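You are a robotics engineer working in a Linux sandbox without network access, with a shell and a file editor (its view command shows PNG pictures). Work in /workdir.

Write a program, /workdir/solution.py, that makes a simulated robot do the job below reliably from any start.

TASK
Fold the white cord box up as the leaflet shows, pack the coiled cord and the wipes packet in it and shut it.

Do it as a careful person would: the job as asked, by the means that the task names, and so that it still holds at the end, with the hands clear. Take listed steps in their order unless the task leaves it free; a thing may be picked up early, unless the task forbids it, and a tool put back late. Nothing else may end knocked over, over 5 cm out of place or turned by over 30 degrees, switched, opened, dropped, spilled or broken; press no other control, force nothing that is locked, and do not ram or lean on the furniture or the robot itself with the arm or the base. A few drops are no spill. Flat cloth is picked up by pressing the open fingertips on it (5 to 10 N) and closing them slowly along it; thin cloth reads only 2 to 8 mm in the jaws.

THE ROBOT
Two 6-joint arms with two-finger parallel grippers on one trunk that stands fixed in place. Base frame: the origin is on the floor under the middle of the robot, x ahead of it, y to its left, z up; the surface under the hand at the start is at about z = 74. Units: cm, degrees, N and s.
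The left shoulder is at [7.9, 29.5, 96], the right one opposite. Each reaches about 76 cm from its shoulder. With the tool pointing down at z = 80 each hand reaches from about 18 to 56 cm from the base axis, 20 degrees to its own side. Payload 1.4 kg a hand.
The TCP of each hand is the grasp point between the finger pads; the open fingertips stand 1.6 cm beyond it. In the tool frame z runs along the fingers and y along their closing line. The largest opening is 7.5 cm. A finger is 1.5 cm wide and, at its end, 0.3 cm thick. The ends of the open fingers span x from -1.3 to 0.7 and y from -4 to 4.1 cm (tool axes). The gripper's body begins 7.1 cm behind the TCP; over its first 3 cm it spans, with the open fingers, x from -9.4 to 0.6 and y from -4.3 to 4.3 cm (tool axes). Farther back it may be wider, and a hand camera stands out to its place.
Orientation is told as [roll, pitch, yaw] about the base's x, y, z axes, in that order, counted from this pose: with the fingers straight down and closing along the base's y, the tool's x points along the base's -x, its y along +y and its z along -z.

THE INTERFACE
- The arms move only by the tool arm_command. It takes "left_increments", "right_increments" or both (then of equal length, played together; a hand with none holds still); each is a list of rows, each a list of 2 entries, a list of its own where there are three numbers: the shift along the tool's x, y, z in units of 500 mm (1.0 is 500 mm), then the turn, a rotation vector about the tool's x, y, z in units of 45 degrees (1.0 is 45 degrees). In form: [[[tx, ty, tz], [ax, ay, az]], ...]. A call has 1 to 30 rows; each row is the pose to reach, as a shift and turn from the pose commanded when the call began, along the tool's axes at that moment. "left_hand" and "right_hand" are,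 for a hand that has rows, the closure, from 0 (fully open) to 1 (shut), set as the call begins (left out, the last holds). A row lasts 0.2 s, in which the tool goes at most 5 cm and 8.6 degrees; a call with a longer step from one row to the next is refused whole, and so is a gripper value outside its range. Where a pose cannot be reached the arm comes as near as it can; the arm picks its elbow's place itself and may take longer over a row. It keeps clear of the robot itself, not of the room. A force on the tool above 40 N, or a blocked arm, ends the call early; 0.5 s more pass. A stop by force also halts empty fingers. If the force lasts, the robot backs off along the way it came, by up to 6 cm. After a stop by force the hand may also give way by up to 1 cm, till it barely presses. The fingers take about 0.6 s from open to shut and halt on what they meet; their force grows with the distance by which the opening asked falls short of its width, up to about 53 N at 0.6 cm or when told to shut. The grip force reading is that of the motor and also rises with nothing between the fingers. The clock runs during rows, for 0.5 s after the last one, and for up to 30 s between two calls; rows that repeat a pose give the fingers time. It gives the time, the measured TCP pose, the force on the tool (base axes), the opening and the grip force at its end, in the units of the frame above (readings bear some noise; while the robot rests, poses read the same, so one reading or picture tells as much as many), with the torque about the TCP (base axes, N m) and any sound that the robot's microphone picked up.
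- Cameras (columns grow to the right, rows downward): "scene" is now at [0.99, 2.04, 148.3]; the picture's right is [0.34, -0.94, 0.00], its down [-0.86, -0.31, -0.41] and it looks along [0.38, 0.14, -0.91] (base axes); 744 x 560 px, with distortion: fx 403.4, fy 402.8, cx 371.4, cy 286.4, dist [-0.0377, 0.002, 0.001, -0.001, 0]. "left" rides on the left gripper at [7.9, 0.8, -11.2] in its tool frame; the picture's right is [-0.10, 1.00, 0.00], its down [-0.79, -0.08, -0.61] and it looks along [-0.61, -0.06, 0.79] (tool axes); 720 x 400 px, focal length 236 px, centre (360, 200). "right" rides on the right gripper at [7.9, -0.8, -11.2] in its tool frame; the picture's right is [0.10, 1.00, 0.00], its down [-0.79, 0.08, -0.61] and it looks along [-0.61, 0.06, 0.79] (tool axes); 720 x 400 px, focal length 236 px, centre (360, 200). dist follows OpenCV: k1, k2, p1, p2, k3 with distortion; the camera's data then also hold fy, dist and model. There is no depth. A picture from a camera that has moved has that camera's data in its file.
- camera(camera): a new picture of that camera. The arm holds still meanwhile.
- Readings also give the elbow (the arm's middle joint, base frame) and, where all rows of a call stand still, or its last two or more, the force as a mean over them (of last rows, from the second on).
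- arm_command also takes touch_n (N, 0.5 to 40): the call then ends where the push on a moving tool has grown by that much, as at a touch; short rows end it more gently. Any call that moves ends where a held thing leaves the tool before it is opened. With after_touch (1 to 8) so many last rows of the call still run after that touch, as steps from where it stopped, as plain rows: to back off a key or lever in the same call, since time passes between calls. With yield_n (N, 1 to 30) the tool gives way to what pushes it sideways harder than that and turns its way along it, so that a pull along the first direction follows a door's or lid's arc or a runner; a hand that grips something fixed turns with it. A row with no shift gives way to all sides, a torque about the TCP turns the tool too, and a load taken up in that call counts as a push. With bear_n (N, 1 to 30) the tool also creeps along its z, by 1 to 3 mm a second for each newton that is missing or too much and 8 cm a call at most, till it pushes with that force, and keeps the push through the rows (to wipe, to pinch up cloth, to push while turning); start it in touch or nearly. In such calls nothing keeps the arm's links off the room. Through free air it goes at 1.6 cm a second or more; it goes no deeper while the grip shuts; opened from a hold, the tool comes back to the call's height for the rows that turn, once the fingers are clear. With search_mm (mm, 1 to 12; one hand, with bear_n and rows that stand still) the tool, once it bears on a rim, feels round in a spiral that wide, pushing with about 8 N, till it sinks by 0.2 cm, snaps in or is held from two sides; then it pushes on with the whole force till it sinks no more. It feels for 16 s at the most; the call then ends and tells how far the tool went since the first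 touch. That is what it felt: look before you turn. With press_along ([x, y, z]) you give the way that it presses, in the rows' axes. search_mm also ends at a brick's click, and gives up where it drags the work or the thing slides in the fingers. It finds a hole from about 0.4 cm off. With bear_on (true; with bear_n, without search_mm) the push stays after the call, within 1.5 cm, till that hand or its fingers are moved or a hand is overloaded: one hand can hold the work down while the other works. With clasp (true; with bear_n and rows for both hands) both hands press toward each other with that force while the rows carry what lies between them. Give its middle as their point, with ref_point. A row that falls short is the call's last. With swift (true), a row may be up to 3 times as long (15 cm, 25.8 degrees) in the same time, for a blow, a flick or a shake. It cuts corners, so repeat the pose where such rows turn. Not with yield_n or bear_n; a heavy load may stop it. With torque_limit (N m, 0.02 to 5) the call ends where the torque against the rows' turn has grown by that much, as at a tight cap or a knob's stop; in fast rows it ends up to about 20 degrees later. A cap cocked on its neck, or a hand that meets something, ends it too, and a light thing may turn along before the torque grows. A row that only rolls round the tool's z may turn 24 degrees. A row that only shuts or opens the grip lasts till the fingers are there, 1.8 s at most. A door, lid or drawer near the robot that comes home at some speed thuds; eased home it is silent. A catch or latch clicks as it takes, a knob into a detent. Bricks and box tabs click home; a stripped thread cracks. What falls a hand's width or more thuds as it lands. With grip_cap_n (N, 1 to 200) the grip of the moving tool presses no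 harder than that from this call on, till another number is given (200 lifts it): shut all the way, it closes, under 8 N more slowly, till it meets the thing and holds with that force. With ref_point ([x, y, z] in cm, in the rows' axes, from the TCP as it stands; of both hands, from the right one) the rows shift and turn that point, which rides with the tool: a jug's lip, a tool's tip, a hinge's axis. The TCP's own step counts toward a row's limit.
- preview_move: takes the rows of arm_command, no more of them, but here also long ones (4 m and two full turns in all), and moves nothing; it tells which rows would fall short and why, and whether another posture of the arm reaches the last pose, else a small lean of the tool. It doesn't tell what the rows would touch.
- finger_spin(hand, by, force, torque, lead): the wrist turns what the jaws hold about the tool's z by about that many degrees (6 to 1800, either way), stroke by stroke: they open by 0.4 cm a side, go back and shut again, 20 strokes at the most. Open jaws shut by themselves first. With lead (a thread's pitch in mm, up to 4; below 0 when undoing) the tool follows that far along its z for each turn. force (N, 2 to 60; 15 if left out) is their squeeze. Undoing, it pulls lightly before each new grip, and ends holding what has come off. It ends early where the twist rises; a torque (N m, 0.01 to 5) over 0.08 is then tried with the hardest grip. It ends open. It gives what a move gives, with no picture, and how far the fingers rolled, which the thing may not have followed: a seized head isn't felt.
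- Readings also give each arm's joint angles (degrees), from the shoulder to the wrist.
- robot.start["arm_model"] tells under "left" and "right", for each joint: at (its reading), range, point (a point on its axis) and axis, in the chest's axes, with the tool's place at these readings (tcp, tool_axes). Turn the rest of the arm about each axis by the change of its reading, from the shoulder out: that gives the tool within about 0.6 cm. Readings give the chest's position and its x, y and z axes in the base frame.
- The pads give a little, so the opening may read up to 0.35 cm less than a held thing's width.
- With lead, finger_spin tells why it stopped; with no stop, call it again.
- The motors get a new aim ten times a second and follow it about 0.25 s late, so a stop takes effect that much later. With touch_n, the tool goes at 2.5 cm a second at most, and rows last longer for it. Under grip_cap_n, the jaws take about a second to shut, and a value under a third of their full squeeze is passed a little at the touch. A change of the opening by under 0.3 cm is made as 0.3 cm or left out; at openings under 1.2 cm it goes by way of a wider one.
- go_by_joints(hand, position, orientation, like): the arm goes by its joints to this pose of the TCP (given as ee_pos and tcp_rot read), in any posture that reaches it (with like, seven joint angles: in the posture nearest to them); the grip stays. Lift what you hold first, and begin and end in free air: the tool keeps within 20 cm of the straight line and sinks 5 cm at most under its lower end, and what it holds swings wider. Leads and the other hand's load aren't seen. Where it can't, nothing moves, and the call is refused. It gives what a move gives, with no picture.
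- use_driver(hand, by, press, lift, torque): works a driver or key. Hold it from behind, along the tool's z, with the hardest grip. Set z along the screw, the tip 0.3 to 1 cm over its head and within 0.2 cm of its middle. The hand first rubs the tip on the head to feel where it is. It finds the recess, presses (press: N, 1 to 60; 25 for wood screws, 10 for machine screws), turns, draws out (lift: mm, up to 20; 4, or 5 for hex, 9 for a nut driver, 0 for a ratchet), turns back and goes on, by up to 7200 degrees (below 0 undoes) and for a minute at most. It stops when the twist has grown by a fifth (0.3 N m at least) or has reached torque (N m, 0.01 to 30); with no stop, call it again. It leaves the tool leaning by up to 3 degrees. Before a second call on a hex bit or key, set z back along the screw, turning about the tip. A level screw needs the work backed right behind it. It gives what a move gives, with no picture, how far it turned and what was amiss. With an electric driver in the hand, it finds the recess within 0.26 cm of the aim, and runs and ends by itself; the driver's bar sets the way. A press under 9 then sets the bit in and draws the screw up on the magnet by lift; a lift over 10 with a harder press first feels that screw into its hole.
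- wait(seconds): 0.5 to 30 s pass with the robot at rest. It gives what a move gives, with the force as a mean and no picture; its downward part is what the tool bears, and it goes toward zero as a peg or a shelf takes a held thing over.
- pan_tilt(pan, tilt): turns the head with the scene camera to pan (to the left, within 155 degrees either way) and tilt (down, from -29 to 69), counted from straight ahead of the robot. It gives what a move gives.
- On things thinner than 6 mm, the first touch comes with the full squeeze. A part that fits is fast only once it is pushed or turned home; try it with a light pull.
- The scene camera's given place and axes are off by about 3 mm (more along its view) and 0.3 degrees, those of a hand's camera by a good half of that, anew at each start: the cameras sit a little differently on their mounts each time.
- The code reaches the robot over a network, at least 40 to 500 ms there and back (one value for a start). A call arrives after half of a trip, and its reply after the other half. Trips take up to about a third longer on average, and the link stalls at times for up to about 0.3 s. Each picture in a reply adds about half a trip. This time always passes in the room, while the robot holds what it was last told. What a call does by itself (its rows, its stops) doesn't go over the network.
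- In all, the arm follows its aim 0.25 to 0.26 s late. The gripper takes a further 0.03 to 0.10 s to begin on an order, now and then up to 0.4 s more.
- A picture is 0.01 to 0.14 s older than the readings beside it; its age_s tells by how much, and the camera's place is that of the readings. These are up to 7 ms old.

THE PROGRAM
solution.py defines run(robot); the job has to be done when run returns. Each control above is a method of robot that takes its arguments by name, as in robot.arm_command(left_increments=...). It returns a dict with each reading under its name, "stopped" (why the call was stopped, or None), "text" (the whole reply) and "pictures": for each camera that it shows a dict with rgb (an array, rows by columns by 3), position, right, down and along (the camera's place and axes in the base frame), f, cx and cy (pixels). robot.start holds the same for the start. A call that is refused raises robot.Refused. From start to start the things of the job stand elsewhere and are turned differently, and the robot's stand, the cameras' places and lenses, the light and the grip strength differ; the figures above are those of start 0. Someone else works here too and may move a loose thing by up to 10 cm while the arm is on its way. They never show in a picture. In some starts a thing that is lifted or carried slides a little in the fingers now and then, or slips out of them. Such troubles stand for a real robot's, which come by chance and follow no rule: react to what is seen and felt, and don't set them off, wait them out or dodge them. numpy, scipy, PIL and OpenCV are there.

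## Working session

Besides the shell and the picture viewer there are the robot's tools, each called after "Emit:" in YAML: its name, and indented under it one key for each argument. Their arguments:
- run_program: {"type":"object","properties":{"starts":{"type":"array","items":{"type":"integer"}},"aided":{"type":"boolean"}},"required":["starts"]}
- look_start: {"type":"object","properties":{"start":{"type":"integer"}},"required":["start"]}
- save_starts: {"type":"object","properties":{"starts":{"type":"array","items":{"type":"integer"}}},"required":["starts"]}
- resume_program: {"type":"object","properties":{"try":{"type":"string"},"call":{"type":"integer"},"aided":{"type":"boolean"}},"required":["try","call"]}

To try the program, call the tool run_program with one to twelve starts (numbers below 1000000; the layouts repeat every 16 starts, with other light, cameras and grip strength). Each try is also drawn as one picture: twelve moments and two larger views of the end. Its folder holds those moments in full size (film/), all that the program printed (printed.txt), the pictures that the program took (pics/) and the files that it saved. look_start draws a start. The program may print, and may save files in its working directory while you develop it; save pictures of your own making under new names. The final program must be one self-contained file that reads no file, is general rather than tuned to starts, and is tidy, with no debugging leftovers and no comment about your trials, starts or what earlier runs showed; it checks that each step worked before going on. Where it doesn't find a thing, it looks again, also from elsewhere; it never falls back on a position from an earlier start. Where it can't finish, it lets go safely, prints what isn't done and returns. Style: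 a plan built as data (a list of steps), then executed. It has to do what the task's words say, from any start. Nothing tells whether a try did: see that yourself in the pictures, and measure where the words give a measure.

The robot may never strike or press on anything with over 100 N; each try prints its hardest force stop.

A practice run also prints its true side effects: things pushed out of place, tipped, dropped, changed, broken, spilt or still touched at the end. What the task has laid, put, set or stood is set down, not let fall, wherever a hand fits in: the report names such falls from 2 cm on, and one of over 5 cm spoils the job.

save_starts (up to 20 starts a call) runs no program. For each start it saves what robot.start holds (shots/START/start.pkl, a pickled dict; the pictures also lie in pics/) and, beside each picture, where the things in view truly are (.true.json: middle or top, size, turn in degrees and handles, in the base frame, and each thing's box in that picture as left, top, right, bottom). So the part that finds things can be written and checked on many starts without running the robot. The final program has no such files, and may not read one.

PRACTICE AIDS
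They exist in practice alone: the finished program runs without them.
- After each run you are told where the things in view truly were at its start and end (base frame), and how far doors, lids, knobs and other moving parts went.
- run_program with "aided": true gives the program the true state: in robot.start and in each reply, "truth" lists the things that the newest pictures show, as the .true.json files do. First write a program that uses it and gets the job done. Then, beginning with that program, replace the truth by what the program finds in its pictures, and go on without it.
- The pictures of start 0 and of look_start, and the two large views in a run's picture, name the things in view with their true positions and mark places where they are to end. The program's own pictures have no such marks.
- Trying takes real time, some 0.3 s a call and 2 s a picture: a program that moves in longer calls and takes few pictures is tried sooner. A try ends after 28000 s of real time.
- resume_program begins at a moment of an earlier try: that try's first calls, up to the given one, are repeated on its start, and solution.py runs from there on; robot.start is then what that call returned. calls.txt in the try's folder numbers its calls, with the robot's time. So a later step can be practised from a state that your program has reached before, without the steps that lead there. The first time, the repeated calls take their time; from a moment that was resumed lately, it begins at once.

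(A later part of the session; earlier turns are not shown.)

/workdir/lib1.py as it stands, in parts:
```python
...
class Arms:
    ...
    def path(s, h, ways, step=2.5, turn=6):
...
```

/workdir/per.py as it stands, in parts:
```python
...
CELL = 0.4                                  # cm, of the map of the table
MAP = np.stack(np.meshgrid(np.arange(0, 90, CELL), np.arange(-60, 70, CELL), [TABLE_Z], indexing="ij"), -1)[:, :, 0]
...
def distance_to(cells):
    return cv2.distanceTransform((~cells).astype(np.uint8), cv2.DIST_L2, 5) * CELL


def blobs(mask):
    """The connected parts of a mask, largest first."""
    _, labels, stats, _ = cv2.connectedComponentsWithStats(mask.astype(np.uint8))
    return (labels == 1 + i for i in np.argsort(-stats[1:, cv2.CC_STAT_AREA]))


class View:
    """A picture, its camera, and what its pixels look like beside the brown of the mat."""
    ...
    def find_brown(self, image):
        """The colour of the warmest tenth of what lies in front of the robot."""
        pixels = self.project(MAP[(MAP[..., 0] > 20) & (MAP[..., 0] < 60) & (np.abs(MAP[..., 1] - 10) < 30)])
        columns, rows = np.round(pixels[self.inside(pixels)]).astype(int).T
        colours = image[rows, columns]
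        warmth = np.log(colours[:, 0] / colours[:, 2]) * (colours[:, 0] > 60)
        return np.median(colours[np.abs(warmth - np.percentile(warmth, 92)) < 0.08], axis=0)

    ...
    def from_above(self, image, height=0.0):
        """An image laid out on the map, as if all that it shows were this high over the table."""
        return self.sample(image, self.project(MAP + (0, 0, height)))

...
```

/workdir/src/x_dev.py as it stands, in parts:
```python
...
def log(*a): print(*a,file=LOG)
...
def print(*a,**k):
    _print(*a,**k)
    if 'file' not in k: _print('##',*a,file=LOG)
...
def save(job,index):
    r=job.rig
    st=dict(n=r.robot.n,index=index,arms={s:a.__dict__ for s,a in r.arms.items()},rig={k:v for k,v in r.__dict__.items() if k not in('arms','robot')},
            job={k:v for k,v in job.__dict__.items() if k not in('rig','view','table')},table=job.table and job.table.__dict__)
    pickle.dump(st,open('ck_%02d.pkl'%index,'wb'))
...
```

```bash
cd /workdir; sed -n 626,690p runs/058_start4/log.txt | cut -c1-230; python3 - <<'E'
from PIL import Image
im=Image.open('runs/058_start4/pics/690_scene.png').crop((250,150,560,420)).resize((1240,1080),Image.LANCZOS);im.save('v/a.png')
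E
```

```text
==== step 17 pack the cord call 601 t 1446
602 LOC 37.2 -5.8 y91.5 Ls89 Rs88 Lf96 Rf85 Lb89 Rb88 F89 T84 I98 B32 D1 Lw83 Rw86 P51 || Lf90 F90 T79 I100 Lw84 P52 | 36.6 -5.6 74.1 y91.8 t0 C(46.8 41.1 74.8 y74 t0) W(52.3 -21.9 74.8 y180 t0)
603 slide_box:1351>take_wall>approach:944  r(-0.3 6.1 7.7) e(-0.3 0.2 -0.3) p(0 0 0) w4.00 | Ls89 Rs89 Lf90 Rf90 Lb90 Rb90 F90 T79 I100 B32 Lw84 | 36.6 -5.6 74.1 y91.6 t0
604 LOC 37.3 -5.8 y91.6 Ls89 Rs89 Lf97 Rf85 Lb89 Rb88 F89 T84 I98 B32 D1 Lw83 Rw86 P51 || Ls89 Rs89 Lf90 Rf90 Lb90 Rb90 F90 T79 I100 B32 Lw84 | 36.6 -5.6 74.1 y91.6 t0 C(46.8 41.1 74.8 y74 t0) W(52.3 -21.9 74.8 y180 t0)
605 arrange:1308>slide_box>take_wall:963  r(-0.6 6.0 2.2) e(-0.6 0.0 0.2) p(0 0 0) w4.00 | Ls89 Rs89 Lf90 Rf90 Lb90 Rb90 F90 T79 I100 B32 Lw84 | 36.6 -5.6 74.1 y91.6 t0
606 arrange:1308>slide_box>take_wall:964  r(0.1 6.0 1.8) e(0.1 0.1 -0.2) p(0 0 0) w4.00 | Ls89 Rs89 Lf90 Rf90 Lb90 Rb90 F90 T79 I100 B32 Rw86 | 36.6 -5.6 74.1 y91.6 t0
607 arrange:1308>slide_box>take_wall:965  r(0.1 6.1 1.8) e(0.1 0.1 -0.2) p(0 0 0) w0.88 | Ls89 Rs89 Lf90 Rf90 Lb90 Rb90 F90 T80 I100 B32 Rw86 | 36.6 -5.7 74.1 y91.4 t0
608 arrange:1308>slide_box>take_wall:965  r(0.1 6.1 1.8) e(0.1 0.1 -0.2) p(0 0 0) w0.88 | Ls89 Rs89 Lf90 Rf90 Lb90 Rb90 F90 T80 I100 B32 Rw86 | 36.6 -5.7 74.1 y91.4 t0
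609 arrange:1308>slide_box:1352  r(-4.4 -2.9 2.3) e(-0.2 0.1 -0.0) p(0 0 0) w0.88 | Ls89 Rs89 Lf90 Rf90 Lb90 Rb90 F90 T80 I100 B32 P52 | 32.1 2.9 74.6 y90.4 t1
610 arrange:1308>slide_box:1353  r(-4.5 -2.9 2.0) e(-0.3 0.1 0.0) p(0 0 0) w0.88 | Ls89 Rs89 Lf90 Rf90 Lb90 Rb90 F90 T80 I100 B32 P52 | 32.0 2.9 74.3 y90.0 t1
611 arrange:1308>slide_box:1354  r(-4.3 -3.1 2.0) e(-0.1 -0.1 -0.0) p(0 0 0) w3.48 | Ls89 Rs89 Lf90 Rf90 Lb90 Rb90 F90 T79 I100 B33 P52 | 32.0 2.9 74.1 y90.0 t0
612 arrange:1309>aside>rise:927  r(0.1 5.8 8.0) e(0.1 -0.1 -0.0) p(0 0 0) w3.48 | Ls89 Rs89 Lf90 Rf90 Lb90 Rb90 F90 T79 I100 B33 P52 | 32.0 2.9 74.1 y90.0 t0
613 arrange:1309>aside:940  r(-2.7 38.2 24.2) e(0.3 0.2 -0.1) p(0 0 0) w3.48 | Lb90 Rb90 F90 T79 B33 Lw84 Rw86 P52 | 32.0 2.9 74.1 y90.0 t0
614 LOC 32.5 2.8 y90.0 Ls89 Rs88 Lf95 Rf85 Lb90 Rb89 F88 T83 I98 B35 D-2 Lw83 Rw86 P52 || Lb90 Rb90 B33 Lw84 Rw86 P52 | 32.0 2.9 74.1 y90.0 t0 C(46.8 41.1 74.8 y74 t0) W(52.3 -21.9 74.8 y180 t0)
615 pack:1439>pick_up:1395  l(14.5 34.5 6.9) e(-0.0 0.0 -0.4) p(0 0 0) w4.00 | Lb90 Rb90 B33 Lw84 Rw86 P52 | 32.0 2.9 74.1 y90.0 t0 C(46.8 41.1 74.8 y74 t0) W(52.3 -21.9 74.8 y180 t0)
617 THING cord 47.6 41.1 y-11 ||  32.0 2.9 74.1 y90.0 t0 C(46.8 41.1 74.8 y74 t0) W(52.3 -21.9 74.8 y180 t0)
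618 pack:1439>pick_up:1403  l(14.0 34.5 3.1) e(-0.4 -0.0 -0.2) p(0 0 0) w4.00 | Lb90 Rb90 B33 Lw84 Rw86 P52 | 32.0 2.9 74.1 y90.0 t0 C(46.8 41.1 74.8 y74 t0) W(52.3 -21.9 74.8 y180 t0)
619 pack:1439>pick_up:1404  l(14.4 34.4 2.7) e(0.0 -0.2 -0.6) p(0 0 0) w4.00 | Lb90 Rb90 B33 Lw84 Rw86 P52 | 32.0 2.9 74.1 y90.0 t0 C(46.8 41.1 74.8 y74 t0) W(52.3 -21.9 74.8 y180 t0)
620 pack:1439>pick_up:1404  l(14.5 34.6 3.4) e(0.1 0.0 0.1) p(0 0 0) w4.00 | Lb90 Rb90 B33 Lw84 Rw86 P52 | 32.0 2.9 74.1 y90.0 t0 C(46.8 41.1 74.8 y74 t0) W(52.3 -21.9 74.8 y180 t0)
621 pack:1439>pick_up:1405  l(14.0 34.5 0.3) e(-0.4 -0.0 -0.0) p(0 0 0) w4.00 | Lb90 Rb90 B33 Lw84 Rw86 P52 | 32.0 2.9 74.1 y90.0 t0 C(46.8 41.1 74.8 y74 t0) W(52.3 -21.9 74.8 y180 t0)
622 pack:1439>pick_up:1406  l(14.1 34.7 0.2) e(-0.3 0.1 -0.1) p(0 0 0) w1.50 | Lb90 Rb90 B33 Lw84 Rw86 P52 | 32.0 2.9 74.1 y90.0 t0 C(47.1 41.1 74.8 y70 t0) W(52.3 -21.9 74.8 y180 t0)
623 pack:1439>pick_up:1406  l(14.1 34.7 0.2) e(-0.3 0.1 -0.1) p(0 0 0) w1.50 | Lb90 Rb90 B33 Lw84 Rw86 P52 | 32.0 2.9 74.1 y90.0 t0 C(47.1 41.1 74.8 y70 t0) W(52.3 -21.9 74.8 y180 t0)
624 pack:1439>pick_up>rise:927  l(14.5 34.6 7.6) e(0.1 0.1 -0.4) p(0 0 0) w1.50 | Lb90 Rb90 B33 Lw84 Rw86 P52 | 32.0 2.9 74.1 y90.0 t0 C(47.5 41.1 82.1 y70 t1) W(52.3 -21.9 74.8 y180 t0)
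625 LOC 32.5 2.9 y90.1 Ls89 Rs88 Lf95 Rf85 Lb91 Rb90 F87 T83 I98 B36 D-3 Lw83 Rw86 P53 || Lb90 Rb90 B33 Lw84 Rw86 P52 | 32.0 2.9 74.1 y90.0 t0 C(47.5 41.1 82.1 y70 t0) W(52.3 -21.9 74.8 y180 t0)
626 pack:1444>put_down:1419  l(8.5 0.8 7.4) e(9.3 0.2 -0.2) p(0 0 0) w1.44 | Ls89 Rs89 Lf90 Rf90 Lb90 Rb90 F90 T79 I100 B33 Rw86 | 32.0 2.9 74.1 y90.0 t0 C(44.1 3.7 81.5 y-7 t3) W(52.3 -21.9 74.8 y180 t0)
627 pack:1444>put_down:1419  l(-1.1 0.6 7.3) e(-0.3 -0.0 -0.3) p(0 0 0) w1.44 | Ls89 Rs89 Lf90 Rf90 Lb90 Rb90 F90 T79 I100 B33 Lw84 | 32.0 2.9 74.1 y90.0 t0 C(34.5 3.4 81.6 y-7 t3) W(52.3 -21.9 74.8 y180 t0)
628 pack:1444>put_down:1421  l(-0.7 0.3 7.6) e(0.1 -0.3 0.0) p(0 0 0) w1.44 | Ls89 Rs89 Lf90 Rf90 Lb90 Rb90 F90 T79 I100 B33 Lw84 | 32.0 2.9 74.1 y90.0 t0 C(34.9 3.2 82.0 y-6 t2) W(52.3 -21.9 74.8 y180 t0)
629 pack:1444>put_down:1421  l(-0.8 0.4 7.4) e(-0.0 -0.2 -0.2) p(0 0 0) w1.44 | Ls89 Rs89 Lf90 Rf90 Lb90 Rb90 F90 T79 I100 B33 Lw84 | 32.0 2.9 74.1 y90.0 t0 C(34.9 3.3 81.8 y-7 t3) W(52.3 -21.9 74.8 y180 t0)
630 pack:1444>put_down:1421  l(-0.8 0.7 7.4) e(-0.0 0.1 -0.2) p(0 0 0) w1.44 | Ls89 Rs89 Lf90 Rf90 Lb90 Rb90 F90 T79 I100 B33 Lw84 | 32.0 2.9 74.1 y90.0 t0 C(34.9 3.5 81.7 y-7 t3) W(52.3 -21.9 74.8 y180 t0)
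631 pack:1444>put_down:1421  l(-0.9 0.6 7.4) e(-0.1 -0.0 -0.2) p(0 0 0) w1.44 | Ls89 Rs89 Lf90 Rf90 Lb90 Rb90 F90 T79 I100 B33 Lw84 | 32.0 2.9 74.1 y90.0 t0 C(34.8 3.6 81.8 y-7 t3) W(52.3 -21.9 74.8 y180 t0)
632 pack:1444>put_down:1422  l(-1.1 0.7 0.8) e(-0.3 0.1 0.2) p(0 0 0) w1.44 | Ls89 Rs89 Lf90 Rf90 Lb90 Rb90 F90 T79 I100 B33 Lw84 | 32.0 2.9 74.1 y90.0 t0 C(34.7 3.7 75.2 y-7 t2) W(52.3 -21.9 74.8 y180 t0)
633 pack:1444>put_down>release:1428  l(-1.1 0.6 0.5) e(-0.3 0.0 -0.1) p(0 0 0) w2.64 | Ls89 Rs89 Lf90 Rf90 Lb90 Rb90 F90 T79 I100 B33 Lw84 | 32.0 2.9 74.1 y90.0 t0 C(34.7 3.7 75.1 y-7 t0) W(52.3 -21.9 74.8 y180 t0)
634 put_down:1423>release>rise:927  l(-0.7 0.1 8.0) e(0.1 -0.5 -0.0) p(0 0 0) w2.64 | Ls89 Rs89 Lf90 Rf90 Lb90 Rb90 F90 T79 I100 B33 Lw84 | 32.0 2.9 74.1 y90.0 t0 C(34.7 3.7 75.1 y-7 t0) W(52.3 -21.9 74.8 y180 t0)
635 pack:1444>put_down>aside:940  l(-2.1 32.0 24.0) e(0.4 -0.1 -0.3) p(0 0 0) w2.64 | Lb90 Rb90 B33 Lw84 Rw86 P52 | 32.0 2.9 74.1 y90.0 t0 C(34.7 3.7 75.1 y-7 t0) W(52.3 -21.9 74.8 y180 t0)
636 LOC 32.5 2.8 y90.0 Ls89 Rs88 Lf96 Rf85 Lb89 Rb89 F88 T83 I98 B35 D-2 Lw83 Rw86 P52 || Lb90 Rb90 B33 Lw84 Rw86 P52 | 32.0 2.9 74.1 y90.0 t0 C(34.7 3.7 75.1 y-7 t0) W(52.3 -21.9 74.8 y180 t0)
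636 THING cord 35.3 3.5 y0 ||  32.0 2.9 74.1 y90.0 t0 C(34.7 3.7 75.1 y-7 t0) W(52.3 -21.9 74.8 y180 t0)
==== end 17 True Lb90 Rb90 B33 Lw84 Rw86 P52 | 32.0 2.9 74.1 y90.0 t0 C(34.7 3.7 75.1 y-7 t0) W(52.3 -21.9 74.8 y180 t0)
==== step 18 pack the wipes call 636 t 1523
637 LOC 32.5 2.8 y90.0 Ls89 Rs88 Lf96 Rf85 Lb89 Rb89 F88 T83 I98 B34 D-1 Lw83 Rw86 P52 || Lb90 Rb90 B33 Lw84 Rw86 P52 | 32.0 2.9 74.1 y90.0 t0 C(34.7 3.7 75.1 y-7 t0) W(52.3 -21.9 74.8 y180 t0)
638 pack:1439>pick_up:1395  r(20.3 24.9 7.3) e(-0.3 -0.1 -0.1) p(0 0 0) w6.48 | Rs89 Rf90 F90 T79 Lw84 Rw86 P52 | 32.0 2.9 74.1 y90.1 t0 C(34.7 3.7 75.1 y-7 t0) W(52.3 -21.9 74.8 y180 t0)
640 THING wipes 53.2 -22.1 y-1 ||  32.0 2.9 74.1 y90.1 t0 C(34.7 3.7 75.1 y-7 t0) W(52.3 -21.9 74.8 y180 t0)
641 pack:1439>pick_up:1403  r(20.0 24.9 3.3) e(-0.7 0.0 -0.2) p(0 0 0) w6.48 | Rs89 F90 T79 I100 Lw84 Rw86 P52 | 32.0 2.9 74.1 y90.1 t0 C(34.7 3.7 75.1 y-7 t0) W(52.3 -21.9 74.8 y180 t0)
642 pack:1439>pick_up:1404  r(21.0 25.0 3.4) e(0.3 0.2 -0.1) p(0 0 0) w6.48 | Rs89 F90 T79 I100 Lw84 Rw86 P52 | 32.0 2.9 74.1 y90.1 t0 C(34.7 3.7 75.1 y-7 t0) W(52.3 -21.9 74.8 y180 t0)
643 pack:1439>pick_up:1404  r(20.6 24.9 3.5) e(-0.1 0.0 0.1) p(0 0 0) w6.48 | Rs89 F90 T79 I100 Lw84 Rw86 P52 | 32.0 2.9 74.1 y90.1 t0 C(34.7 3.7 75.1 y-7 t0) W(52.3 -21.9 74.8 y180 t0)
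644 pack:1439>pick_up:1405  r(20.3 24.9 0.6) e(-0.4 0.1 0.1) p(0 0 0) w6.48 | Rs89 F90 T79 I100 Lw84 Rw86 P52 | 32.0 2.9 74.1 y90.1 t0 C(34.7 3.7 75.1 y-7 t0) W(52.3 -21.9 74.8 y180 t0)
645 pack:1439>pick_up:1406  r(20.5 24.9 0.5) e(-0.2 0.0 0.1) p(0 0 0) w4.14 | Rs89 F90 T79 I100 Lw84 Rw86 P52 | 32.0 2.9 74.1 y90.1 t0 C(34.7 3.7 75.1 y-7 t0) W(52.3 -22.0 74.8 y179 t0)
646 pack:1439>pick_up:1406  r(20.5 24.9 0.5) e(-0.2 0.0 0.1) p(0 0 0) w4.14 | Rs89 F90 T79 I100 Lw84 Rw86 P52 | 32.0 2.9 74.1 y90.1 t0 C(34.7 3.7 75.1 y-7 t0) W(52.3 -22.0 74.8 y179 t0)
647 pack:1439>pick_up>rise:927  r(20.7 24.9 7.7) e(0.0 0.0 -0.3) p(0 0 0) w4.14 | Rs89 F90 T79 I100 Lw84 Rw86 P52 | 32.0 2.9 74.1 y90.1 t0 C(34.7 3.7 75.1 y-7 t0) W(52.5 -22.0 81.9 y179 t0)
648 LOC 32.5 2.7 y89.9 Ls89 Rs88 Lf96 Rf85 Lb89 Rb88 F89 T82 I98 B33 D-1 Lw83 Rw86 P52 || Rs89 F90 T79 I100 Lw84 Rw86 P52 | 32.0 2.9 74.1 y90.1 t0 C(34.7 3.7 75.1 y-7 t0) W(52.4 -22.0 82.0 y179 t0)
649 pack:1444>put_down:1419  r(-5.0 0.2 7.7) e(-0.2 -0.1 -0.0) p(0 0 0) w4.14 | Ls89 Rs89 Lb90 Rb90 F90 T79 I100 B33 Lw84 Rw86 P52 | 32.0 2.9 74.1 y90.0 t0 C(34.7 3.7 75.1 y-7 t0) W(26.8 2.8 82.2 y-90 t1)
650 pack:1444>put_down:1421  r(-4.8 0.4 7.8) e(-0.0 0.1 0.1) p(0 0 0) w4.14 | Ls89 Rs89 Lb90 Rb90 F90 T79 I100 B33 Lw84 Rw86 P52 | 32.0 2.9 74.1 y90.0 t0 C(34.7 3.7 75.1 y-7 t0) W(26.9 2.6 82.2 y-89 t0)
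651 pack:1444>put_down:1422  r(-4.8 0.4 0.9) e(-0.1 0.1 0.2) p(0 0 0) w4.14 | Ls89 Rs89 Lb90 Rb90 F90 T79 I100 B33 Lw84 Rw86 P52 | 32.0 2.9 74.1 y89.6 t0 C(34.6 3.6 75.1 y-7 t0) W(27.0 2.7 75.4 y-89 t1)
652 pack:1444>put_down>release:1428  r(-4.7 0.2 0.8) e(0.1 -0.1 0.0) p(0 0 0) w5.22 | Ls89 Rs89 Lb90 Rb90 F90 T79 I100 B34 Lw84 Rw86 P52 | 31.5 2.7 74.1 y88.6 t0 C(35.0 3.5 75.1 y-8 t0) W(26.8 2.7 75.1 y-90 t0)
653 put_down:1423>release>rise:927  r(-4.5 0.0 8.0) e(0.3 -0.3 0.0) p(0 0 0) w5.24 | Ls89 Rs89 Lb90 Rb90 F90 T79 I100 B34 Lw84 Rw86 P52 | 31.4 2.7 74.1 y88.6 t0 C(34.9 3.5 75.1 y-8 t0) W(26.8 2.7 75.1 y-90 t0)
654 pack:1444>put_down>aside:940  r(-2.4 37.7 24.2) e(0.1 -0.0 -0.1) p(0 0 0) w5.24 | Lb90 Rb90 T79 B34 Lw84 Rw86 P52 | 31.4 2.7 74.1 y88.2 t0 C(34.9 3.5 75.1 y-8 t0) W(26.8 2.7 75.1 y-90 t0)
655 LOC 32.0 2.6 y88.6 Ls97 Rs87 Lf99 Rf85 Lb87 Rb88 F88 T82 I98 B35 D-2 Lw83 Rw86 P52 || Lb90 B34 Lw84 Rw86 P52 | 31.4 2.7 74.1 y88.2 t0 C(34.9 3.5 75.1 y-8 t0) W(26.8 2.7 75.1 y-90 t0)
655 THING wipes None ||  31.4 2.7 74.1 y88.2 t0 C(34.9 3.5 75.1 y-8 t0) W(26.8 2.7 75.1 y-90 t0)
## Could not pack the wipes: the wipes did not end in the box.
656 let_go:1463>aside:940  l(-2.7 32.3 24.5) e(0.1 -0.1 0.2) p(0 0 0) w2.64 r(-1.3 37.5 24.6) e(-0.2 -0.1 0.3) p(0 0 0) w5.24 | Lb90 B34 Lw84 Rw86 P52 | 31.4 2.7 74.1 y88.2 t0
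==== end 18 False Lb90 B34 Lw84 Rw86 P52 | 31.4 2.7 74.1 y88.2 t0 C(34.9 3.5 75.1 y-8 t0) W(26.8 2.7 75.1 y-90 t0)
##   at call 656 Lb90 B34 Lw84 Rw86 P52 | 31.4 2.7 74.1 y88.2 t0
## calls 656 Lb90 B34 Lw84 Rw86 P52 | 31.4 2.7 74.1 y88.2 t0 C(34.9 3.5 75.1 y-8 t0) W(26.8 2.7 75.1 y-90 t0) [(473, 'click, click')]
```

View /workdir/v/a.png

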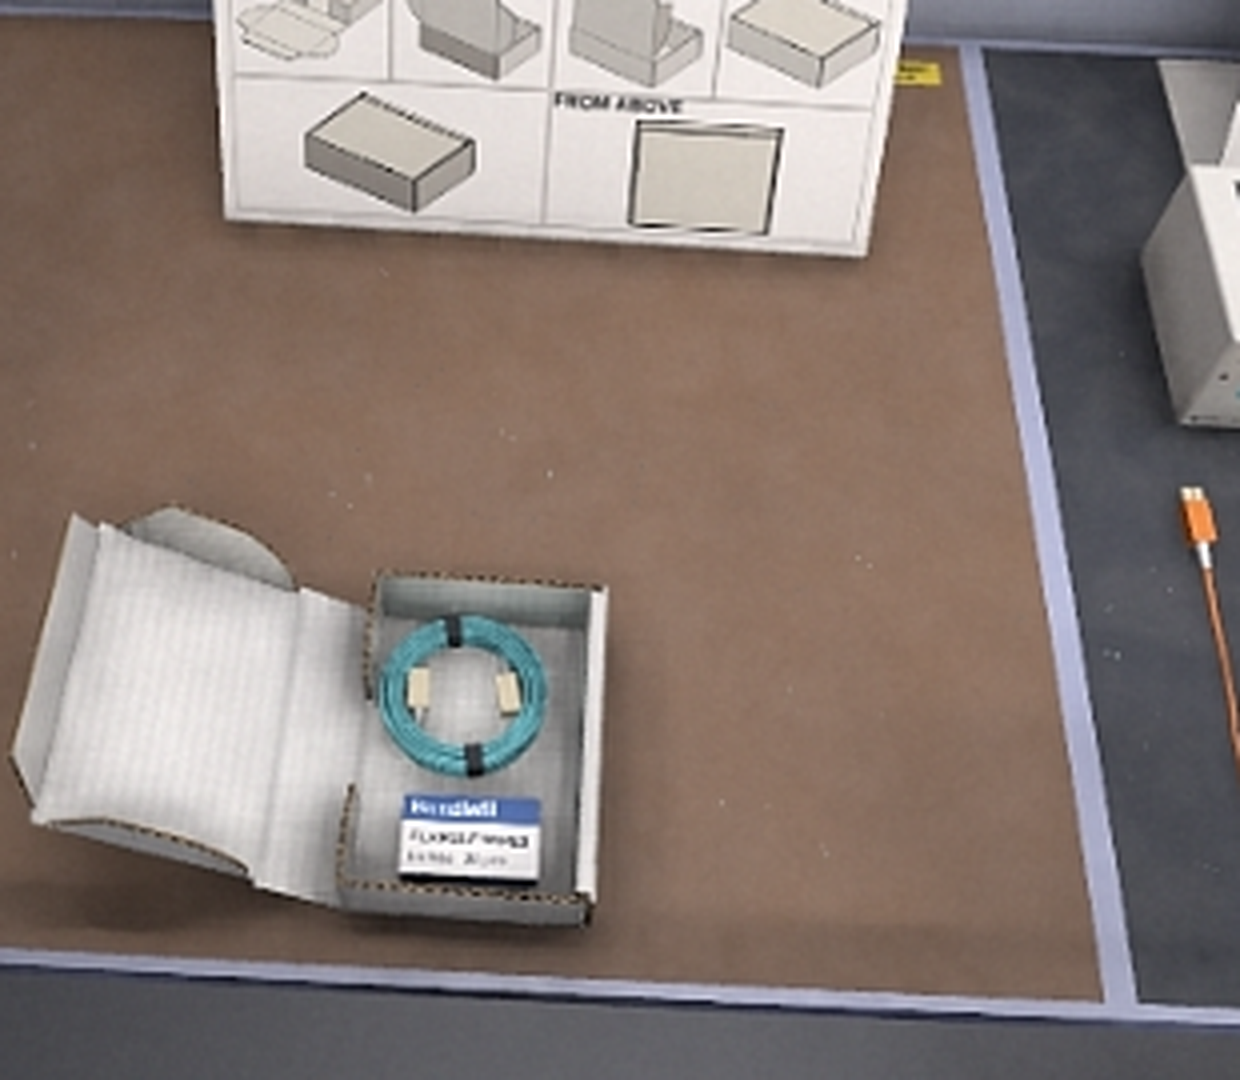

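```bash
cd /workdir; cat t2.py; cat src/[a-d]_*.py > per.py; python3 - <<'E'
import sys;sys.path.insert(0,'.')
from per import *
import json
from PIL import Image
def load(f):
    d=json.load(open(f+'.json'));d['rgb']=np.array(Image.open(f+'.png').convert('RGB'));return d
d=load('runs/058_start4/pics/690_scene');print({k:v for k,v in d.items() if k!='rgb'})
v=View(d)
b=v.from_above(v.blue,1.3)>0.4
for bl in list(blobs(distance_to(b)<1))[:6]:
    print((bl&b).sum()*CELL**2, MAP[bl&b].mean(0))
sm=cv2.GaussianBlur(d['rgb'].astype(np.float32)+2,(0,0),0.8);br=v.find_brown(sm);print(br)
r,g,bb=(sm/br).transpose(2,0,1)
print(np.log(bb/r)[348:358,352:386:3].round(2));print((np.log(bb/g))[348:358,352:386:3].round(2))
E
```

```text
import pickle,json,time,glob
from per import *
from PIL import Image
np.set_printoptions(precision=2,suppress=True,linewidth=200)
def load(f,brown=None):
    p=json.load(open(f+'.json'));p['rgb']=np.array(Image.open(f+'.png').convert('RGB'));v=View(p,brown);v.rgb=p['rgb'];return v
SH={'left side':'Ls','right side':'Rs','left front ear':'Lf','right front ear':'Rf','left back ear':'Lb','right back ear':'Rb','front wall':'F','wall top':'T','inner wall':'I','back wall':'B','lid':'D','left lid wing':'Lw','right lid wing':'Rw','lid flap':'P'}
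LG={v:k for k,v in SH.items()}
def A(**k): return {LG[a]:b for a,b in k.items()}
def show(v,box,ang,sc=3):
    o=Outline(box,ang,v.pose[:3,3]);d=v.project(o.points(box,ang));n=edge_normals(d);off,f=v.find_edges(d[0],n,o.ridge,2)
    c=d[0].mean(0).astype(int)-(110,100)
    im=cv2.resize(v.rgb[c[1]:c[1]+200,c[0]:c[0]+220],None,fx=sc,fy=sc,interpolation=cv2.INTER_CUBIC)
    for p,ok,r in zip(d[0],f&(abs(off)<1.3),o.ridge):
        cv2.circle(im,tuple(((p-c+.5)*sc-.5).round().astype(int)),1,((0,255,0) if not r else (0,200,255)) if ok else (255,0,0),-1)
    return im
if __name__=='__main__':
    print([load(f[:-4]).brown.round().astype(int).tolist() for f in sorted(glob.glob('runs/009_start4/pics/*left.png'))])
    S=A(Ls=82,Rs=82);BE={**S,**A(Lb=92,Rb=92)};FE={**BE,**A(Lf=88,Rf=88)};FW={**FE,**A(Ls=89,Rs=89,F=89,T=82,I=98)}
    cases=[('035_start4/pics/151',S,['Ls','Rs','Rb','Lb']),('035_start4/pics/174',{**S,**A(Rb=92)},['Rb','Lb']),('038_start4/pics/232',BE,['Rb','Lb','Rf','Lf']),('038_start4/pics/254',BE,['Rs','Ls','Rf','Lf','Lb','Rb']),('038_start4/pics/303',FE,['Rf','Lf','F']),('040_start4/pics/326',FE,['Rf','Lf','F']),('049_start4/pics/424',FW,['F','B']),('052_start4/pics/510',{**FW,**A(B=46,D=0,Lw=88,Rw=88,P=50)},['B','Lw','Rw','P']),('057_start4/pics/594',{**FW,**A(B=88,D=92,Lw=88,Rw=88,P=88)},['D','B'])]
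    T=[]
    for f,ang,names in cases:
        v=load('runs/'+f+'_scene');t0=time.time()
        r=search_box(v,ang,(33,0),range(-30,121,6));t1=time.time()
        if r is None: print(f,'none');continue
        box,a=r;o=Outline(box,a,v.pose[:3,3])
        print(f[:3],f[-3:],box[:2,3],'%.1f'%heading(box),' '.join('%s%.0f'%(SH[k],x) for k,x in a.items()),support(v,v.project(o.points(box,a)),o.ridge),len(o.ridge),'scan',{n:scan_fold(v,box,a,LG[n]) for n in names},'%.1f %.1f'%(t1-t0,time.time()-t1))
        T.append(show(v,box,a))
    while len(T)%3: T.append(T[0]*0)
    cv2.imwrite('v/a.png',np.vstack([np.hstack(T[i:i+3]) for i in range(0,len(T),3)])[...,::-1])
{'position': [2.07, 0.34, 148.96], 'right': [0.0522, -0.9986, 0.0], 'down': [-0.8644, -0.0451, -0.5007], 'along': [0.5, 0.0261, -0.8656], 'f': 374.0, 'cx': 371.4, 'cy': 286.4, 'fy': 373.4, 'dist': [-0.0377, 0.002, 0.001, -0.001, 0], 'model': 'radial', 'age_s': 0.107}
18.400000000000002 [ 33.21391304 -50.22956522  74.        ]
16.480000000000004 [ 86.04660194 -54.18252427  74.        ]
4.960000000000001 [ 48.10322581 -47.74193548  74.        ]
1.9200000000000004 [29.1  0.3 74. ]
0.9600000000000002 [29.33333333  4.2        74.        ]
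[133.65286  108.53441   93.398544]
[[0.56 0.6  0.62 0.59 0.59 0.55 0.5  0.48 0.48 0.46 0.44 0.37]
 [0.72 0.76 0.84 0.81 0.76 0.71 0.63 0.62 0.67 0.64 0.6  0.41]
 [0.76 0.74 0.91 0.88 0.75 0.74 0.65 0.66 0.9  0.86 0.81 0.47]
 [0.73 0.67 0.81 0.76 0.64 0.62 0.59 0.62 1.02 1.01 0.95 0.52]
 [0.76 0.69 0.78 0.71 0.59 0.55 0.58 0.61 1.04 1.04 0.99 0.54]
 [0.8  0.77 0.81 0.75 0.59 0.59 0.64 0.66 1.02 1.03 0.99 0.54]
 [0.62 0.68 0.75 0.78 0.69 0.71 0.73 0.74 0.93 0.97 0.95 0.53]
 [0.43 0.48 0.55 0.59 0.59 0.6  0.6  0.61 0.71 0.79 0.79 0.49]
 [0.37 0.39 0.41 0.42 0.42 0.42 0.42 0.44 0.51 0.55 0.56 0.43]
 [0.35 0.36 0.37 0.37 0.37 0.37 0.37 0.38 0.41 0.41 0.42 0.37]]
[[0.28 0.31 0.32 0.31 0.31 0.29 0.26 0.25 0.24 0.23 0.21 0.17]
 [0.39 0.4  0.45 0.44 0.41 0.38 0.34 0.33 0.36 0.35 0.32 0.2 ]
 [0.41 0.38 0.48 0.47 0.39 0.4  0.34 0.34 0.49 0.47 0.45 0.24]
 [0.38 0.34 0.43 0.39 0.32 0.31 0.3  0.3  0.56 0.55 0.53 0.26]
 [0.39 0.35 0.41 0.36 0.28 0.26 0.29 0.29 0.57 0.57 0.55 0.27]
 [0.42 0.41 0.43 0.38 0.28 0.29 0.32 0.32 0.56 0.57 0.55 0.28]
 [0.32 0.36 0.4  0.41 0.35 0.38 0.38 0.39 0.51 0.53 0.52 0.28]
 [0.2  0.23 0.27 0.3  0.3  0.31 0.31 0.31 0.39 0.43 0.43 0.26]
 [0.17 0.18 0.19 0.19 0.19 0.19 0.19 0.2  0.26 0.28 0.28 0.21]
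 [0.16 0.16 0.16 0.16 0.16 0.16 0.16 0.17 0.19 0.19 0.19 0.17]]
```

```bash
cd /workdir; sed -n 116,208p runs/058_start4/log.txt | cut -c1-170 | sed 's/C(46.*//'
```

```text
128 fold_side:986>hold:956  l(3.8 12.9 1.8) e(-0.7 0.1 -0.2) p(0 0 0) w0.00 |  | 33.0 0.1 74.2 y0.4 t0
129 fold_side:986>hold:957  l(4.2 12.9 0.1) e(-0.3 0.1 -0.2) p(0 0 -14) w0.00 |  | 33.0 0.1 74.2 y0.4 t0
130 LOC 33.5 -0.0 y0.4 Rs2 ||  | 33.0 0.1 74.2 y0.4 t0 
131 fold_side:987>pry_side:1006  r(3.0 14.7 2.1) e(-0.5 0.3 0.1) p(0 0 0) w0.00 |  | 33.0 0.1 74.2 y0.4 t0
132 fold_side:987>pry_side:1007  r(3.8 14.3 1.9) e(0.3 -0.2 -0.1) p(0 0 0) w0.00 |  | 33.0 0.1 74.2 y0.4 t0
133 fold_side:987>pry_side:1007  r(3.6 14.5 2.0) e(0.1 0.0 -0.0) p(0 0 0) w0.00 |  | 33.0 0.1 74.2 y0.4 t0
134 fold_side:987>pry_side:1008  r(3.5 13.1 2.0) e(-0.0 -0.4 -0.0) p(-0 -8 0) w0.00 | Rs2 | 33.0 0.2 74.9 y0.6 t4
135 fold_side:987>pry_side:1010  r(3.2 12.6 1.8) e(-0.3 -0.3 0.1) p(-0 -8 0) w0.00 | Ls2 Rs2 | 33.0 0.3 75.2 y0.4 t5
136 fold_side:987>pry_side:1010  r(3.1 12.6 1.8) e(-0.4 -0.4 0.1) p(-0 -8 0) w0.00 | Ls2 Rs2 | 32.9 0.3 75.1 y0.2 t5
137 fold_side:987>pry_side:1012  r(0.9 10.8 0.9) e(-0.1 -0.0 -0.1) p(0 0 0) w0.00 | Ls3 Rs2 | 32.8 0.4 75.5 y-0.6 t7
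138 hold:953>rise>ease:920  l(4.2 12.8 0.3) e(-0.3 0.0 0.0) p(0 0 0) w0.00 | Ls3 Rs2 | 32.8 0.4 75.5 y-0.6 t7
139 fold_side:988>hold>rise:927  l(4.9 12.5 8.0) e(0.4 -0.3 0.0) p(0 0 0) w0.00 | Ls2 Rs2 | 32.8 0.4 75.6 y-0.6 t7
140 fold_side:988>hold>approach:944  l(-0.4 2.5 7.7) e(-0.4 0.5 -0.3) p(0 0 0) w0.00 | Ls2 Rs2 | 32.8 0.4 75.5 y-0.6 t7
141 LOC 34.8 0.0 y-0.4 Rs4 || Ls2 Rs2 | 32.8 0.4 75.5 y-0.6 t7 
142 fold_side:988>hold:956  l(-0.4 2.5 1.8) e(-0.4 0.5 -0.2) p(0 0 0) w0.00 | Ls2 Rs2 | 32.8 0.4 75.5 y-0.4 t7
143 fold_side:988>hold:957  l(0.1 2.3 -0.1) e(0.1 0.3 -0.4) p(0 0 -20) w0.00 | Rs23 | 32.8 0.4 74.1 y-0.4 t0
144 LOC 33.3 0.3 y-0.4 Rs20 || Rs23 | 32.8 0.4 74.1 y-0.4 t0 W(52.3 -21.9 74.8 y180 t0)
145 fold_side:996  r(-0.1 5.9 2.6) e(-0.1 -0.1 0.2) p(0 -3 -4) w0.00 | Rs138 Rf-7 Rb-7 | 32.8 0.4 74.1 y-0.6 t0
146 fold_side:997  r(-0.1 10.9 2.3) e(-0.1 0.2 -0.3) p(0 0 0) w0.00 | Rs75 | 32.8 0.4 74.1 y-0.4 t0
147 aside:938>rise>ease:920  l(1.7 1.8 0.3) e(0.2 0.1 0.0) p(0 0 0) w0.00 | Rs75 | 32.8 0.4 74.1 y-0.4 t0
148 confirm:872>aside>rise:927  l(1.9 1.6 8.1) e(0.5 -0.1 0.1) p(0 0 0) w0.00 | Rs75 | 32.8 0.4 74.1 y-0.4 t0
149 confirm:872>aside>rise:927  r(0.5 10.7 8.0) e(0.5 0.0 0.0) p(0 0 0) w0.00 | Rs75 | 32.8 0.4 74.1 y-0.4 t0
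150 fold_side:998>confirm>aside:940  l(-3.2 34.3 24.3) e(0.3 -0.4 -0.1) p(0 0 0) w0.00 r(-3.3 35.2 24.7) e(-0.2 -0.1 0.3) p(0 0 0) w0.00 | Rs75 | 32.8 0.4 74.1 y-0.6 t0
151 LOC 33.3 0.3 y-0.5 Rs74 || Rs75 | 32.8 0.4 74.1 y-0.7 t0 
==== end 5 True Rs75 | 32.8 0.4 74.1 y-0.7 t0 
==== step 6 fold up the left side call 151 t 314
152 LOC 33.3 0.3 y-0.5 Rs74 || Rs75 | 32.8 0.4 74.1 y-0.7 t0 
153 fold_side:986>hold>approach:944  r(3.7 7.2 8.0) e(-0.3 -0.3 -0.0) p(0 0 0) w0.00 | Rs75 | 32.8 0.4 74.1 y-0.4 t0
154 LOC 33.3 0.3 y-0.4 Rs74 || Rs75 | 32.8 0.4 74.1 y-0.4 t0 
155 fold_side:986>hold:956  r(3.3 7.4 2.1) e(-0.7 -0.1 0.1) p(0 0 0) w0.00 | Rs75 | 32.8 0.4 74.1 y-0.4 t0
156 fold_side:986>hold:957  r(3.7 7.3 0.2) e(-0.3 -0.2 -0.1) p(0 0 -14) w0.00 | Rs75 | 32.8 0.4 74.1 y-0.4 t0
157 LOC 33.3 0.3 y-0.4 Rs74 || Rs75 | 32.8 0.4 74.1 y-0.4 t0 
158 fold_side:987>pry_side:1006  l(3.0 14.6 2.0) e(-0.5 0.2 -0.0) p(0 0 0) w0.00 | Rs75 | 32.8 0.4 74.1 y-0.4 t0
159 fold_side:987>pry_side:1007  l(3.9 14.1 2.0) e(0.5 -0.3 -0.0) p(0 0 0) w0.00 | Rs75 | 32.8 0.4 74.1 y-0.6 t0
160 fold_side:987>pry_side:1007  l(3.4 14.5 2.0) e(-0.1 0.0 -0.0) p(0 0 0) w0.00 | Rs75 | 32.8 0.4 74.1 y-0.6 t0
161 fold_side:987>pry_side:1008  l(3.4 13.0 1.8) e(-0.1 -0.4 -0.2) p(-0 -8 0) w0.00 | Ls7 Rs75 | 32.8 0.4 74.6 y-0.6 t3
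162 fold_side:987>pry_side:1010  l(2.5 12.4 1.3) e(-1.0 -0.6 -0.3) p(-0 -8 0) w0.00 | Ls6 Rs75 | 32.5 0.0 74.7 y1.0 t4
163 fold_side:987>pry_side:1010  l(2.5 12.3 1.4) e(-1.0 -0.6 -0.3) p(-0 -8 0) w0.00 | Ls6 Rs75 | 32.5 0.0 74.7 y1.0 t4
164 fold_side:987>pry_side:1012  l(-0.3 11.6 0.3) e(-1.3 0.8 -0.7) p(0 0 0) w0.00 | Ls4 Rs75 | 31.7 -0.9 74.3 y7.2 t1
165 hold:953>rise>ease:920  r(3.4 7.9 0.4) e(-0.6 0.4 0.1) p(0 0 0) w0.00 | Ls4 Rs75 | 31.8 -0.8 74.3 y5.9 t1
166 fold_side:988>hold>rise:927  r(4.3 7.2 7.9) e(0.3 -0.3 -0.1) p(0 0 0) w0.00 | Ls2 Rs75 | 32.2 -1.4 74.5 y4.7 t2
167 fold_side:988>hold>approach:944  r(-0.5 2.8 7.7) e(-0.5 0.8 -0.3) p(0 0 0) w0.00 | Ls2 Rs75 | 32.2 -1.4 74.5 y4.7 t2
168 LOC 33.1 -1.4 y4.7 Rs71 || Ls2 Rs75 | 32.2 -1.4 74.5 y4.7 t2 
## Could not fold up the left side: the box has been moved.
169 let_go:1462>withdraw:932  l(3.5 18.8 4.1) e(0.6 0.0 -0.1) p(0 0 0) w0.00 | Rs75 | 32.2 -1.4 74.2 y4.7 t0
170 let_go:1462>withdraw:932  r(-0.3 2.9 14.6) e(0.1 -0.3 0.2) p(0 0 0) w0.00 | Rs75 | 32.2 -1.4 74.2 y4.7 t0
171 let_go:1463>aside>rise:927  l(3.3 18.8 8.0) e(0.5 0.1 0.0) p(0 0 0) w0.00 | Rs75 | 32.2 -1.4 74.2 y4.7 t0
172 let_go:1463>aside:940  l(0.4 36.0 24.5) e(0.5 -0.5 0.2) p(0 0 0) w0.00 r(-5.7 33.1 24.1) e(0.2 -0.1 -0.3) p(0 0 0) w0.00 | Rs75 | 32.2 -1.4 74.2 y4.8 t0
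==== end 6 False Rs75 | 32.2 -1.4 74.2 y4.8 t0 
##   at call 172 Rs75 | 32.2 -1.4 74.2 y4.8 t0
==== step 6 fold up the left side call 172 t 379
173 LOC 32.7 -1.5 y4.6 Rs74 || Rs75 | 32.2 -1.4 74.2 y4.8 t0 
174 slide_box:1351>take_wall>approach:944  r(-1.2 9.0 7.8) e(-1.2 0.4 -0.3) p(0 0 0) w3.50 | Rs75 | 32.2 -1.4 74.2 y4.7 t0
175 LOC 32.7 -1.5 y4.6 Rs75 || Rs75 | 32.2 -1.4 74.2 y4.7 t0 
176 arrange:1306>slide_box>take_wall:963  r(-0.8 8.9 1.9) e(-0.8 0.3 -0.3) p(0 0 0) w3.50 | Rs75 | 32.2 -1.4 74.2 y4.7 t0
177 arrange:1306>slide_box>take_wall:964  r(0.4 8.4 2.2) e(0.4 -0.2 0.1) p(0 0 0) w3.50 | Rs75 | 32.2 -1.4 74.2 y4.7 t0
178 arrange:1306>slide_box>take_wall:964  r(0.1 8.4 2.3) e(0.1 -0.1 0.1) p(0 0 0) w3.50 | Rs75 | 32.2 -1.4 74.2 y4.7 t0
179 arrange:1306>slide_box>take_wall:964  r(-0.3 8.7 2.0) e(-0.3 0.1 -0.1) p(0 0 0) w3.50 | Rs75 | 32.2 -1.4 74.2 y4.7 t0
180 arrange:1306>slide_box>take_wall:964  r(0.1 8.6 2.1) e(0.1 0.0 -0.0) p(0 0 0) w3.50 | Rs75 | 32.2 -1.4 74.2 y4.7 t0
181 arrange:1306>slide_box>take_wall:965  r(0.3 8.4 2.1) e(0.3 -0.1 -0.0) p(0 0 0) w0.20 | Rs86 | 32.3 -1.1 74.2 y4.3 t0
182 arrange:1306>slide_box:1352  r(-0.3 7.1 2.3) e(-0.0 0.1 -0.2) p(0 0 0) w0.20 | Rs86 | 32.2 0.0 74.3 y1.0 t1
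183 arrange:1306>slide_box:1353  r(-0.4 7.1 2.1) e(-0.1 0.0 -0.0) p(0 0 0) w0.20 | Rs86 | 32.2 0.1 74.2 y0.4 t1
184 arrange:1306>slide_box:1354  r(-0.3 7.0 2.1) e(0.0 -0.0 -0.1) p(0 0 0) w3.00 | Rs76 | 32.2 0.1 74.2 y0.4 t0
185 arrange:1309>aside>rise:927  r(0.4 8.3 8.3) e(0.4 -0.2 0.3) p(0 0 0) w3.00 | Rs76 | 32.2 0.1 74.2 y0.4 t0
186 arrange:1309>aside:940  r(-2.2 34.9 24.0) e(0.8 -0.1 -0.3) p(0 0 0) w3.00 | Rs76 | 32.2 0.1 74.2 y0.4 t0
187 LOC 32.7 -0.1 y0.3 Rs75 || Rs76 | 32.2 0.1 74.2 y0.3 t0 
188 fold_side:986>hold>approach:944  r(3.9 7.5 7.6) e(-0.1 0.0 -0.4) p(0 0 0) w0.00 | Rs76 | 32.2 0.1 74.2 y0.4 t0
189 LOC 32.8 -0.0 y0.3 Rs75 || Rs76 | 32.2 0.1 74.2 y0.4 t0 
190 fold_side:986>hold:956  r(3.3 7.6 2.1) e(-0.7 0.1 0.1) p(0 0 0) w0.00 | Rs76 | 32.2 0.1 74.2 y0.4 t0
191 fold_side:986>hold:957  r(3.7 7.4 0.2) e(-0.3 -0.1 -0.1) p(0 0 -14) w0.00 | Rs75 | 32.2 0.1 74.1 y0.4 t0
192 LOC 32.8 -0.1 y0.4 Ls1 Rs75 || Rs75 | 32.2 0.1 74.1 y0.4 t0 
193 fold_side:987>pry_side:1006  l(3.0 14.7 1.8) e(-0.5 0.2 -0.2) p(0 0 0) w0.00 | Rs75 | 32.2 0.1 74.1 y0.4 t0
194 fold_side:987>pry_side:1007  l(3.9 14.2 2.0) e(0.4 -0.3 0.0) p(0 0 0) w0.00 | Rs75 | 32.2 0.1 74.1 y0.4 t0
195 fold_side:987>pry_side:1007  l(3.5 14.5 1.9) e(-0.0 0.0 -0.1) p(0 0 0) w0.00 | Rs75 | 32.2 0.1 74.1 y0.4 t0
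196 fold_side:987>pry_side:1008  l(3.4 13.1 1.7) e(-0.1 -0.4 -0.3) p(0 -8 0) w0.00 | Ls5 Rs75 | 32.2 0.0 74.6 y0.4 t3
197 fold_side:987>pry_side:1010  l(2.8 12.5 1.5) e(-0.7 -0.5 -0.2) p(0 -8 0) w0.00 | Ls6 Rs75 | 32.1 -0.2 74.8 y1.0 t4
198 fold_side:987>pry_side:1010  l(2.6 12.5 1.4) e(-0.8 -0.5 -0.3) p(0 -8 0) w0.00 | Ls5 Rs75 | 32.0 -0.3 74.7 y1.6 t4
199 fold_side:987>pry_side:1012  l(-0.0 11.6 0.3) e(-1.0 0.8 -0.7) p(0 0 0) w0.00 | Ls4 Rs75 | 31.2 -1.1 74.3 y7.6 t1
200 hold:953>rise>ease:920  r(3.5 8.0 0.4) e(-0.5 0.5 0.1) p(0 0 0) w0.00 | Ls4 Rs75 | 31.3 -1.1 74.4 y6.9 t1
201 fold_side:988>hold>rise:927  r(4.3 7.3 8.0) e(0.3 -0.2 -0.0) p(0 0 0) w0.00 | Ls2 Rs75 | 31.7 -1.4 74.5 y4.9 t2
202 fold_side:988>hold>approach:944  r(-0.6 2.8 7.7) e(-0.6 0.8 -0.3) p(0 0 0) w0.00 | Ls2 Rs75 | 31.7 -1.4 74.5 y4.9 t2
203 LOC 32.6 -1.4 y4.8 Ls3 Rs70 || Ls2 Rs75 | 31.7 -1.4 74.5 y4.9 t2 
204 fold_side:988>hold:956  r(-0.6 2.4 1.8) e(-0.6 0.4 -0.2) p(0 0 0) w0.00 | Ls2 Rs75 | 31.7 -1.4 74.5 y4.9 t2
205 fold_side:988>hold:957  r(-0.4 2.4 0.0) e(-0.4 0.4 -0.3) p(0 0 -20) w0.00 | Ls12 Rs75 | 31.7 -1.4 74.1 y4.9 t0
206 LOC 32.2 -1.6 y4.9 Ls10 Rs75 || Ls12 Rs75 | 31.7 -1.4 74.1 y4.9 t0 
207 fold_side:996  l(0.2 5.8 2.5) e(0.2 -0.1 0.1) p(0 -3 -4) w0.00 | Ls138 Rs75 Lf-7 Lb-7 | 31.7 -1.5 74.1 y5.1 t0
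208 fold_side:997  l(-0.2 10.9 2.2) e(-0.2 0.2 -0.4) p(0 0 0) w0.00 | Ls75 Rs75 | 31.7 -1.5 74.1 y5.1 t0
209 confirm:872>aside>rise:927  l(0.7 10.5 8.1) e(0.7 -0.1 0.1) p(0 0 0) w0.00 | Ls75 Rs75 | 31.7 -1.5 74.1 y5.1 t0
210 aside:938>rise>ease:920  r(0.1 2.1 0.4) e(-0.3 0.2 0.1) p(0 0 0) w0.00 | Ls75 Rs75 | 31.7 -1.5 74.1 y5.1 t0
211 confirm:872>aside>rise:927  r(0.7 1.7 8.0) e(0.3 -0.1 0.0) p(0 0 0) w0.00 | Ls75 Rs75 | 31.7 -1.5 74.1 y5.1 t0
212 fold_side:998>confirm>aside:940  l(1.2 36.6 24.2) e(0.2 -0.0 -0.2) p(0 0 0) w0.00 r(-4.6 32.9 24.3) e(0.4 -0.2 -0.1) p(0 0 0) w0.00 | Ls75 Rs75 | 31.7 -1.5 74.1 y5.1 
213 LOC 32.2 -1.6 y4.9 Ls74 Rs75 || Ls75 Rs75 | 31.7 -1.5 74.1 y5.1 t0 
==== end 6 True Ls75 Rs75 | 31.7 -1.5 74.1 y5.1 t0 
```

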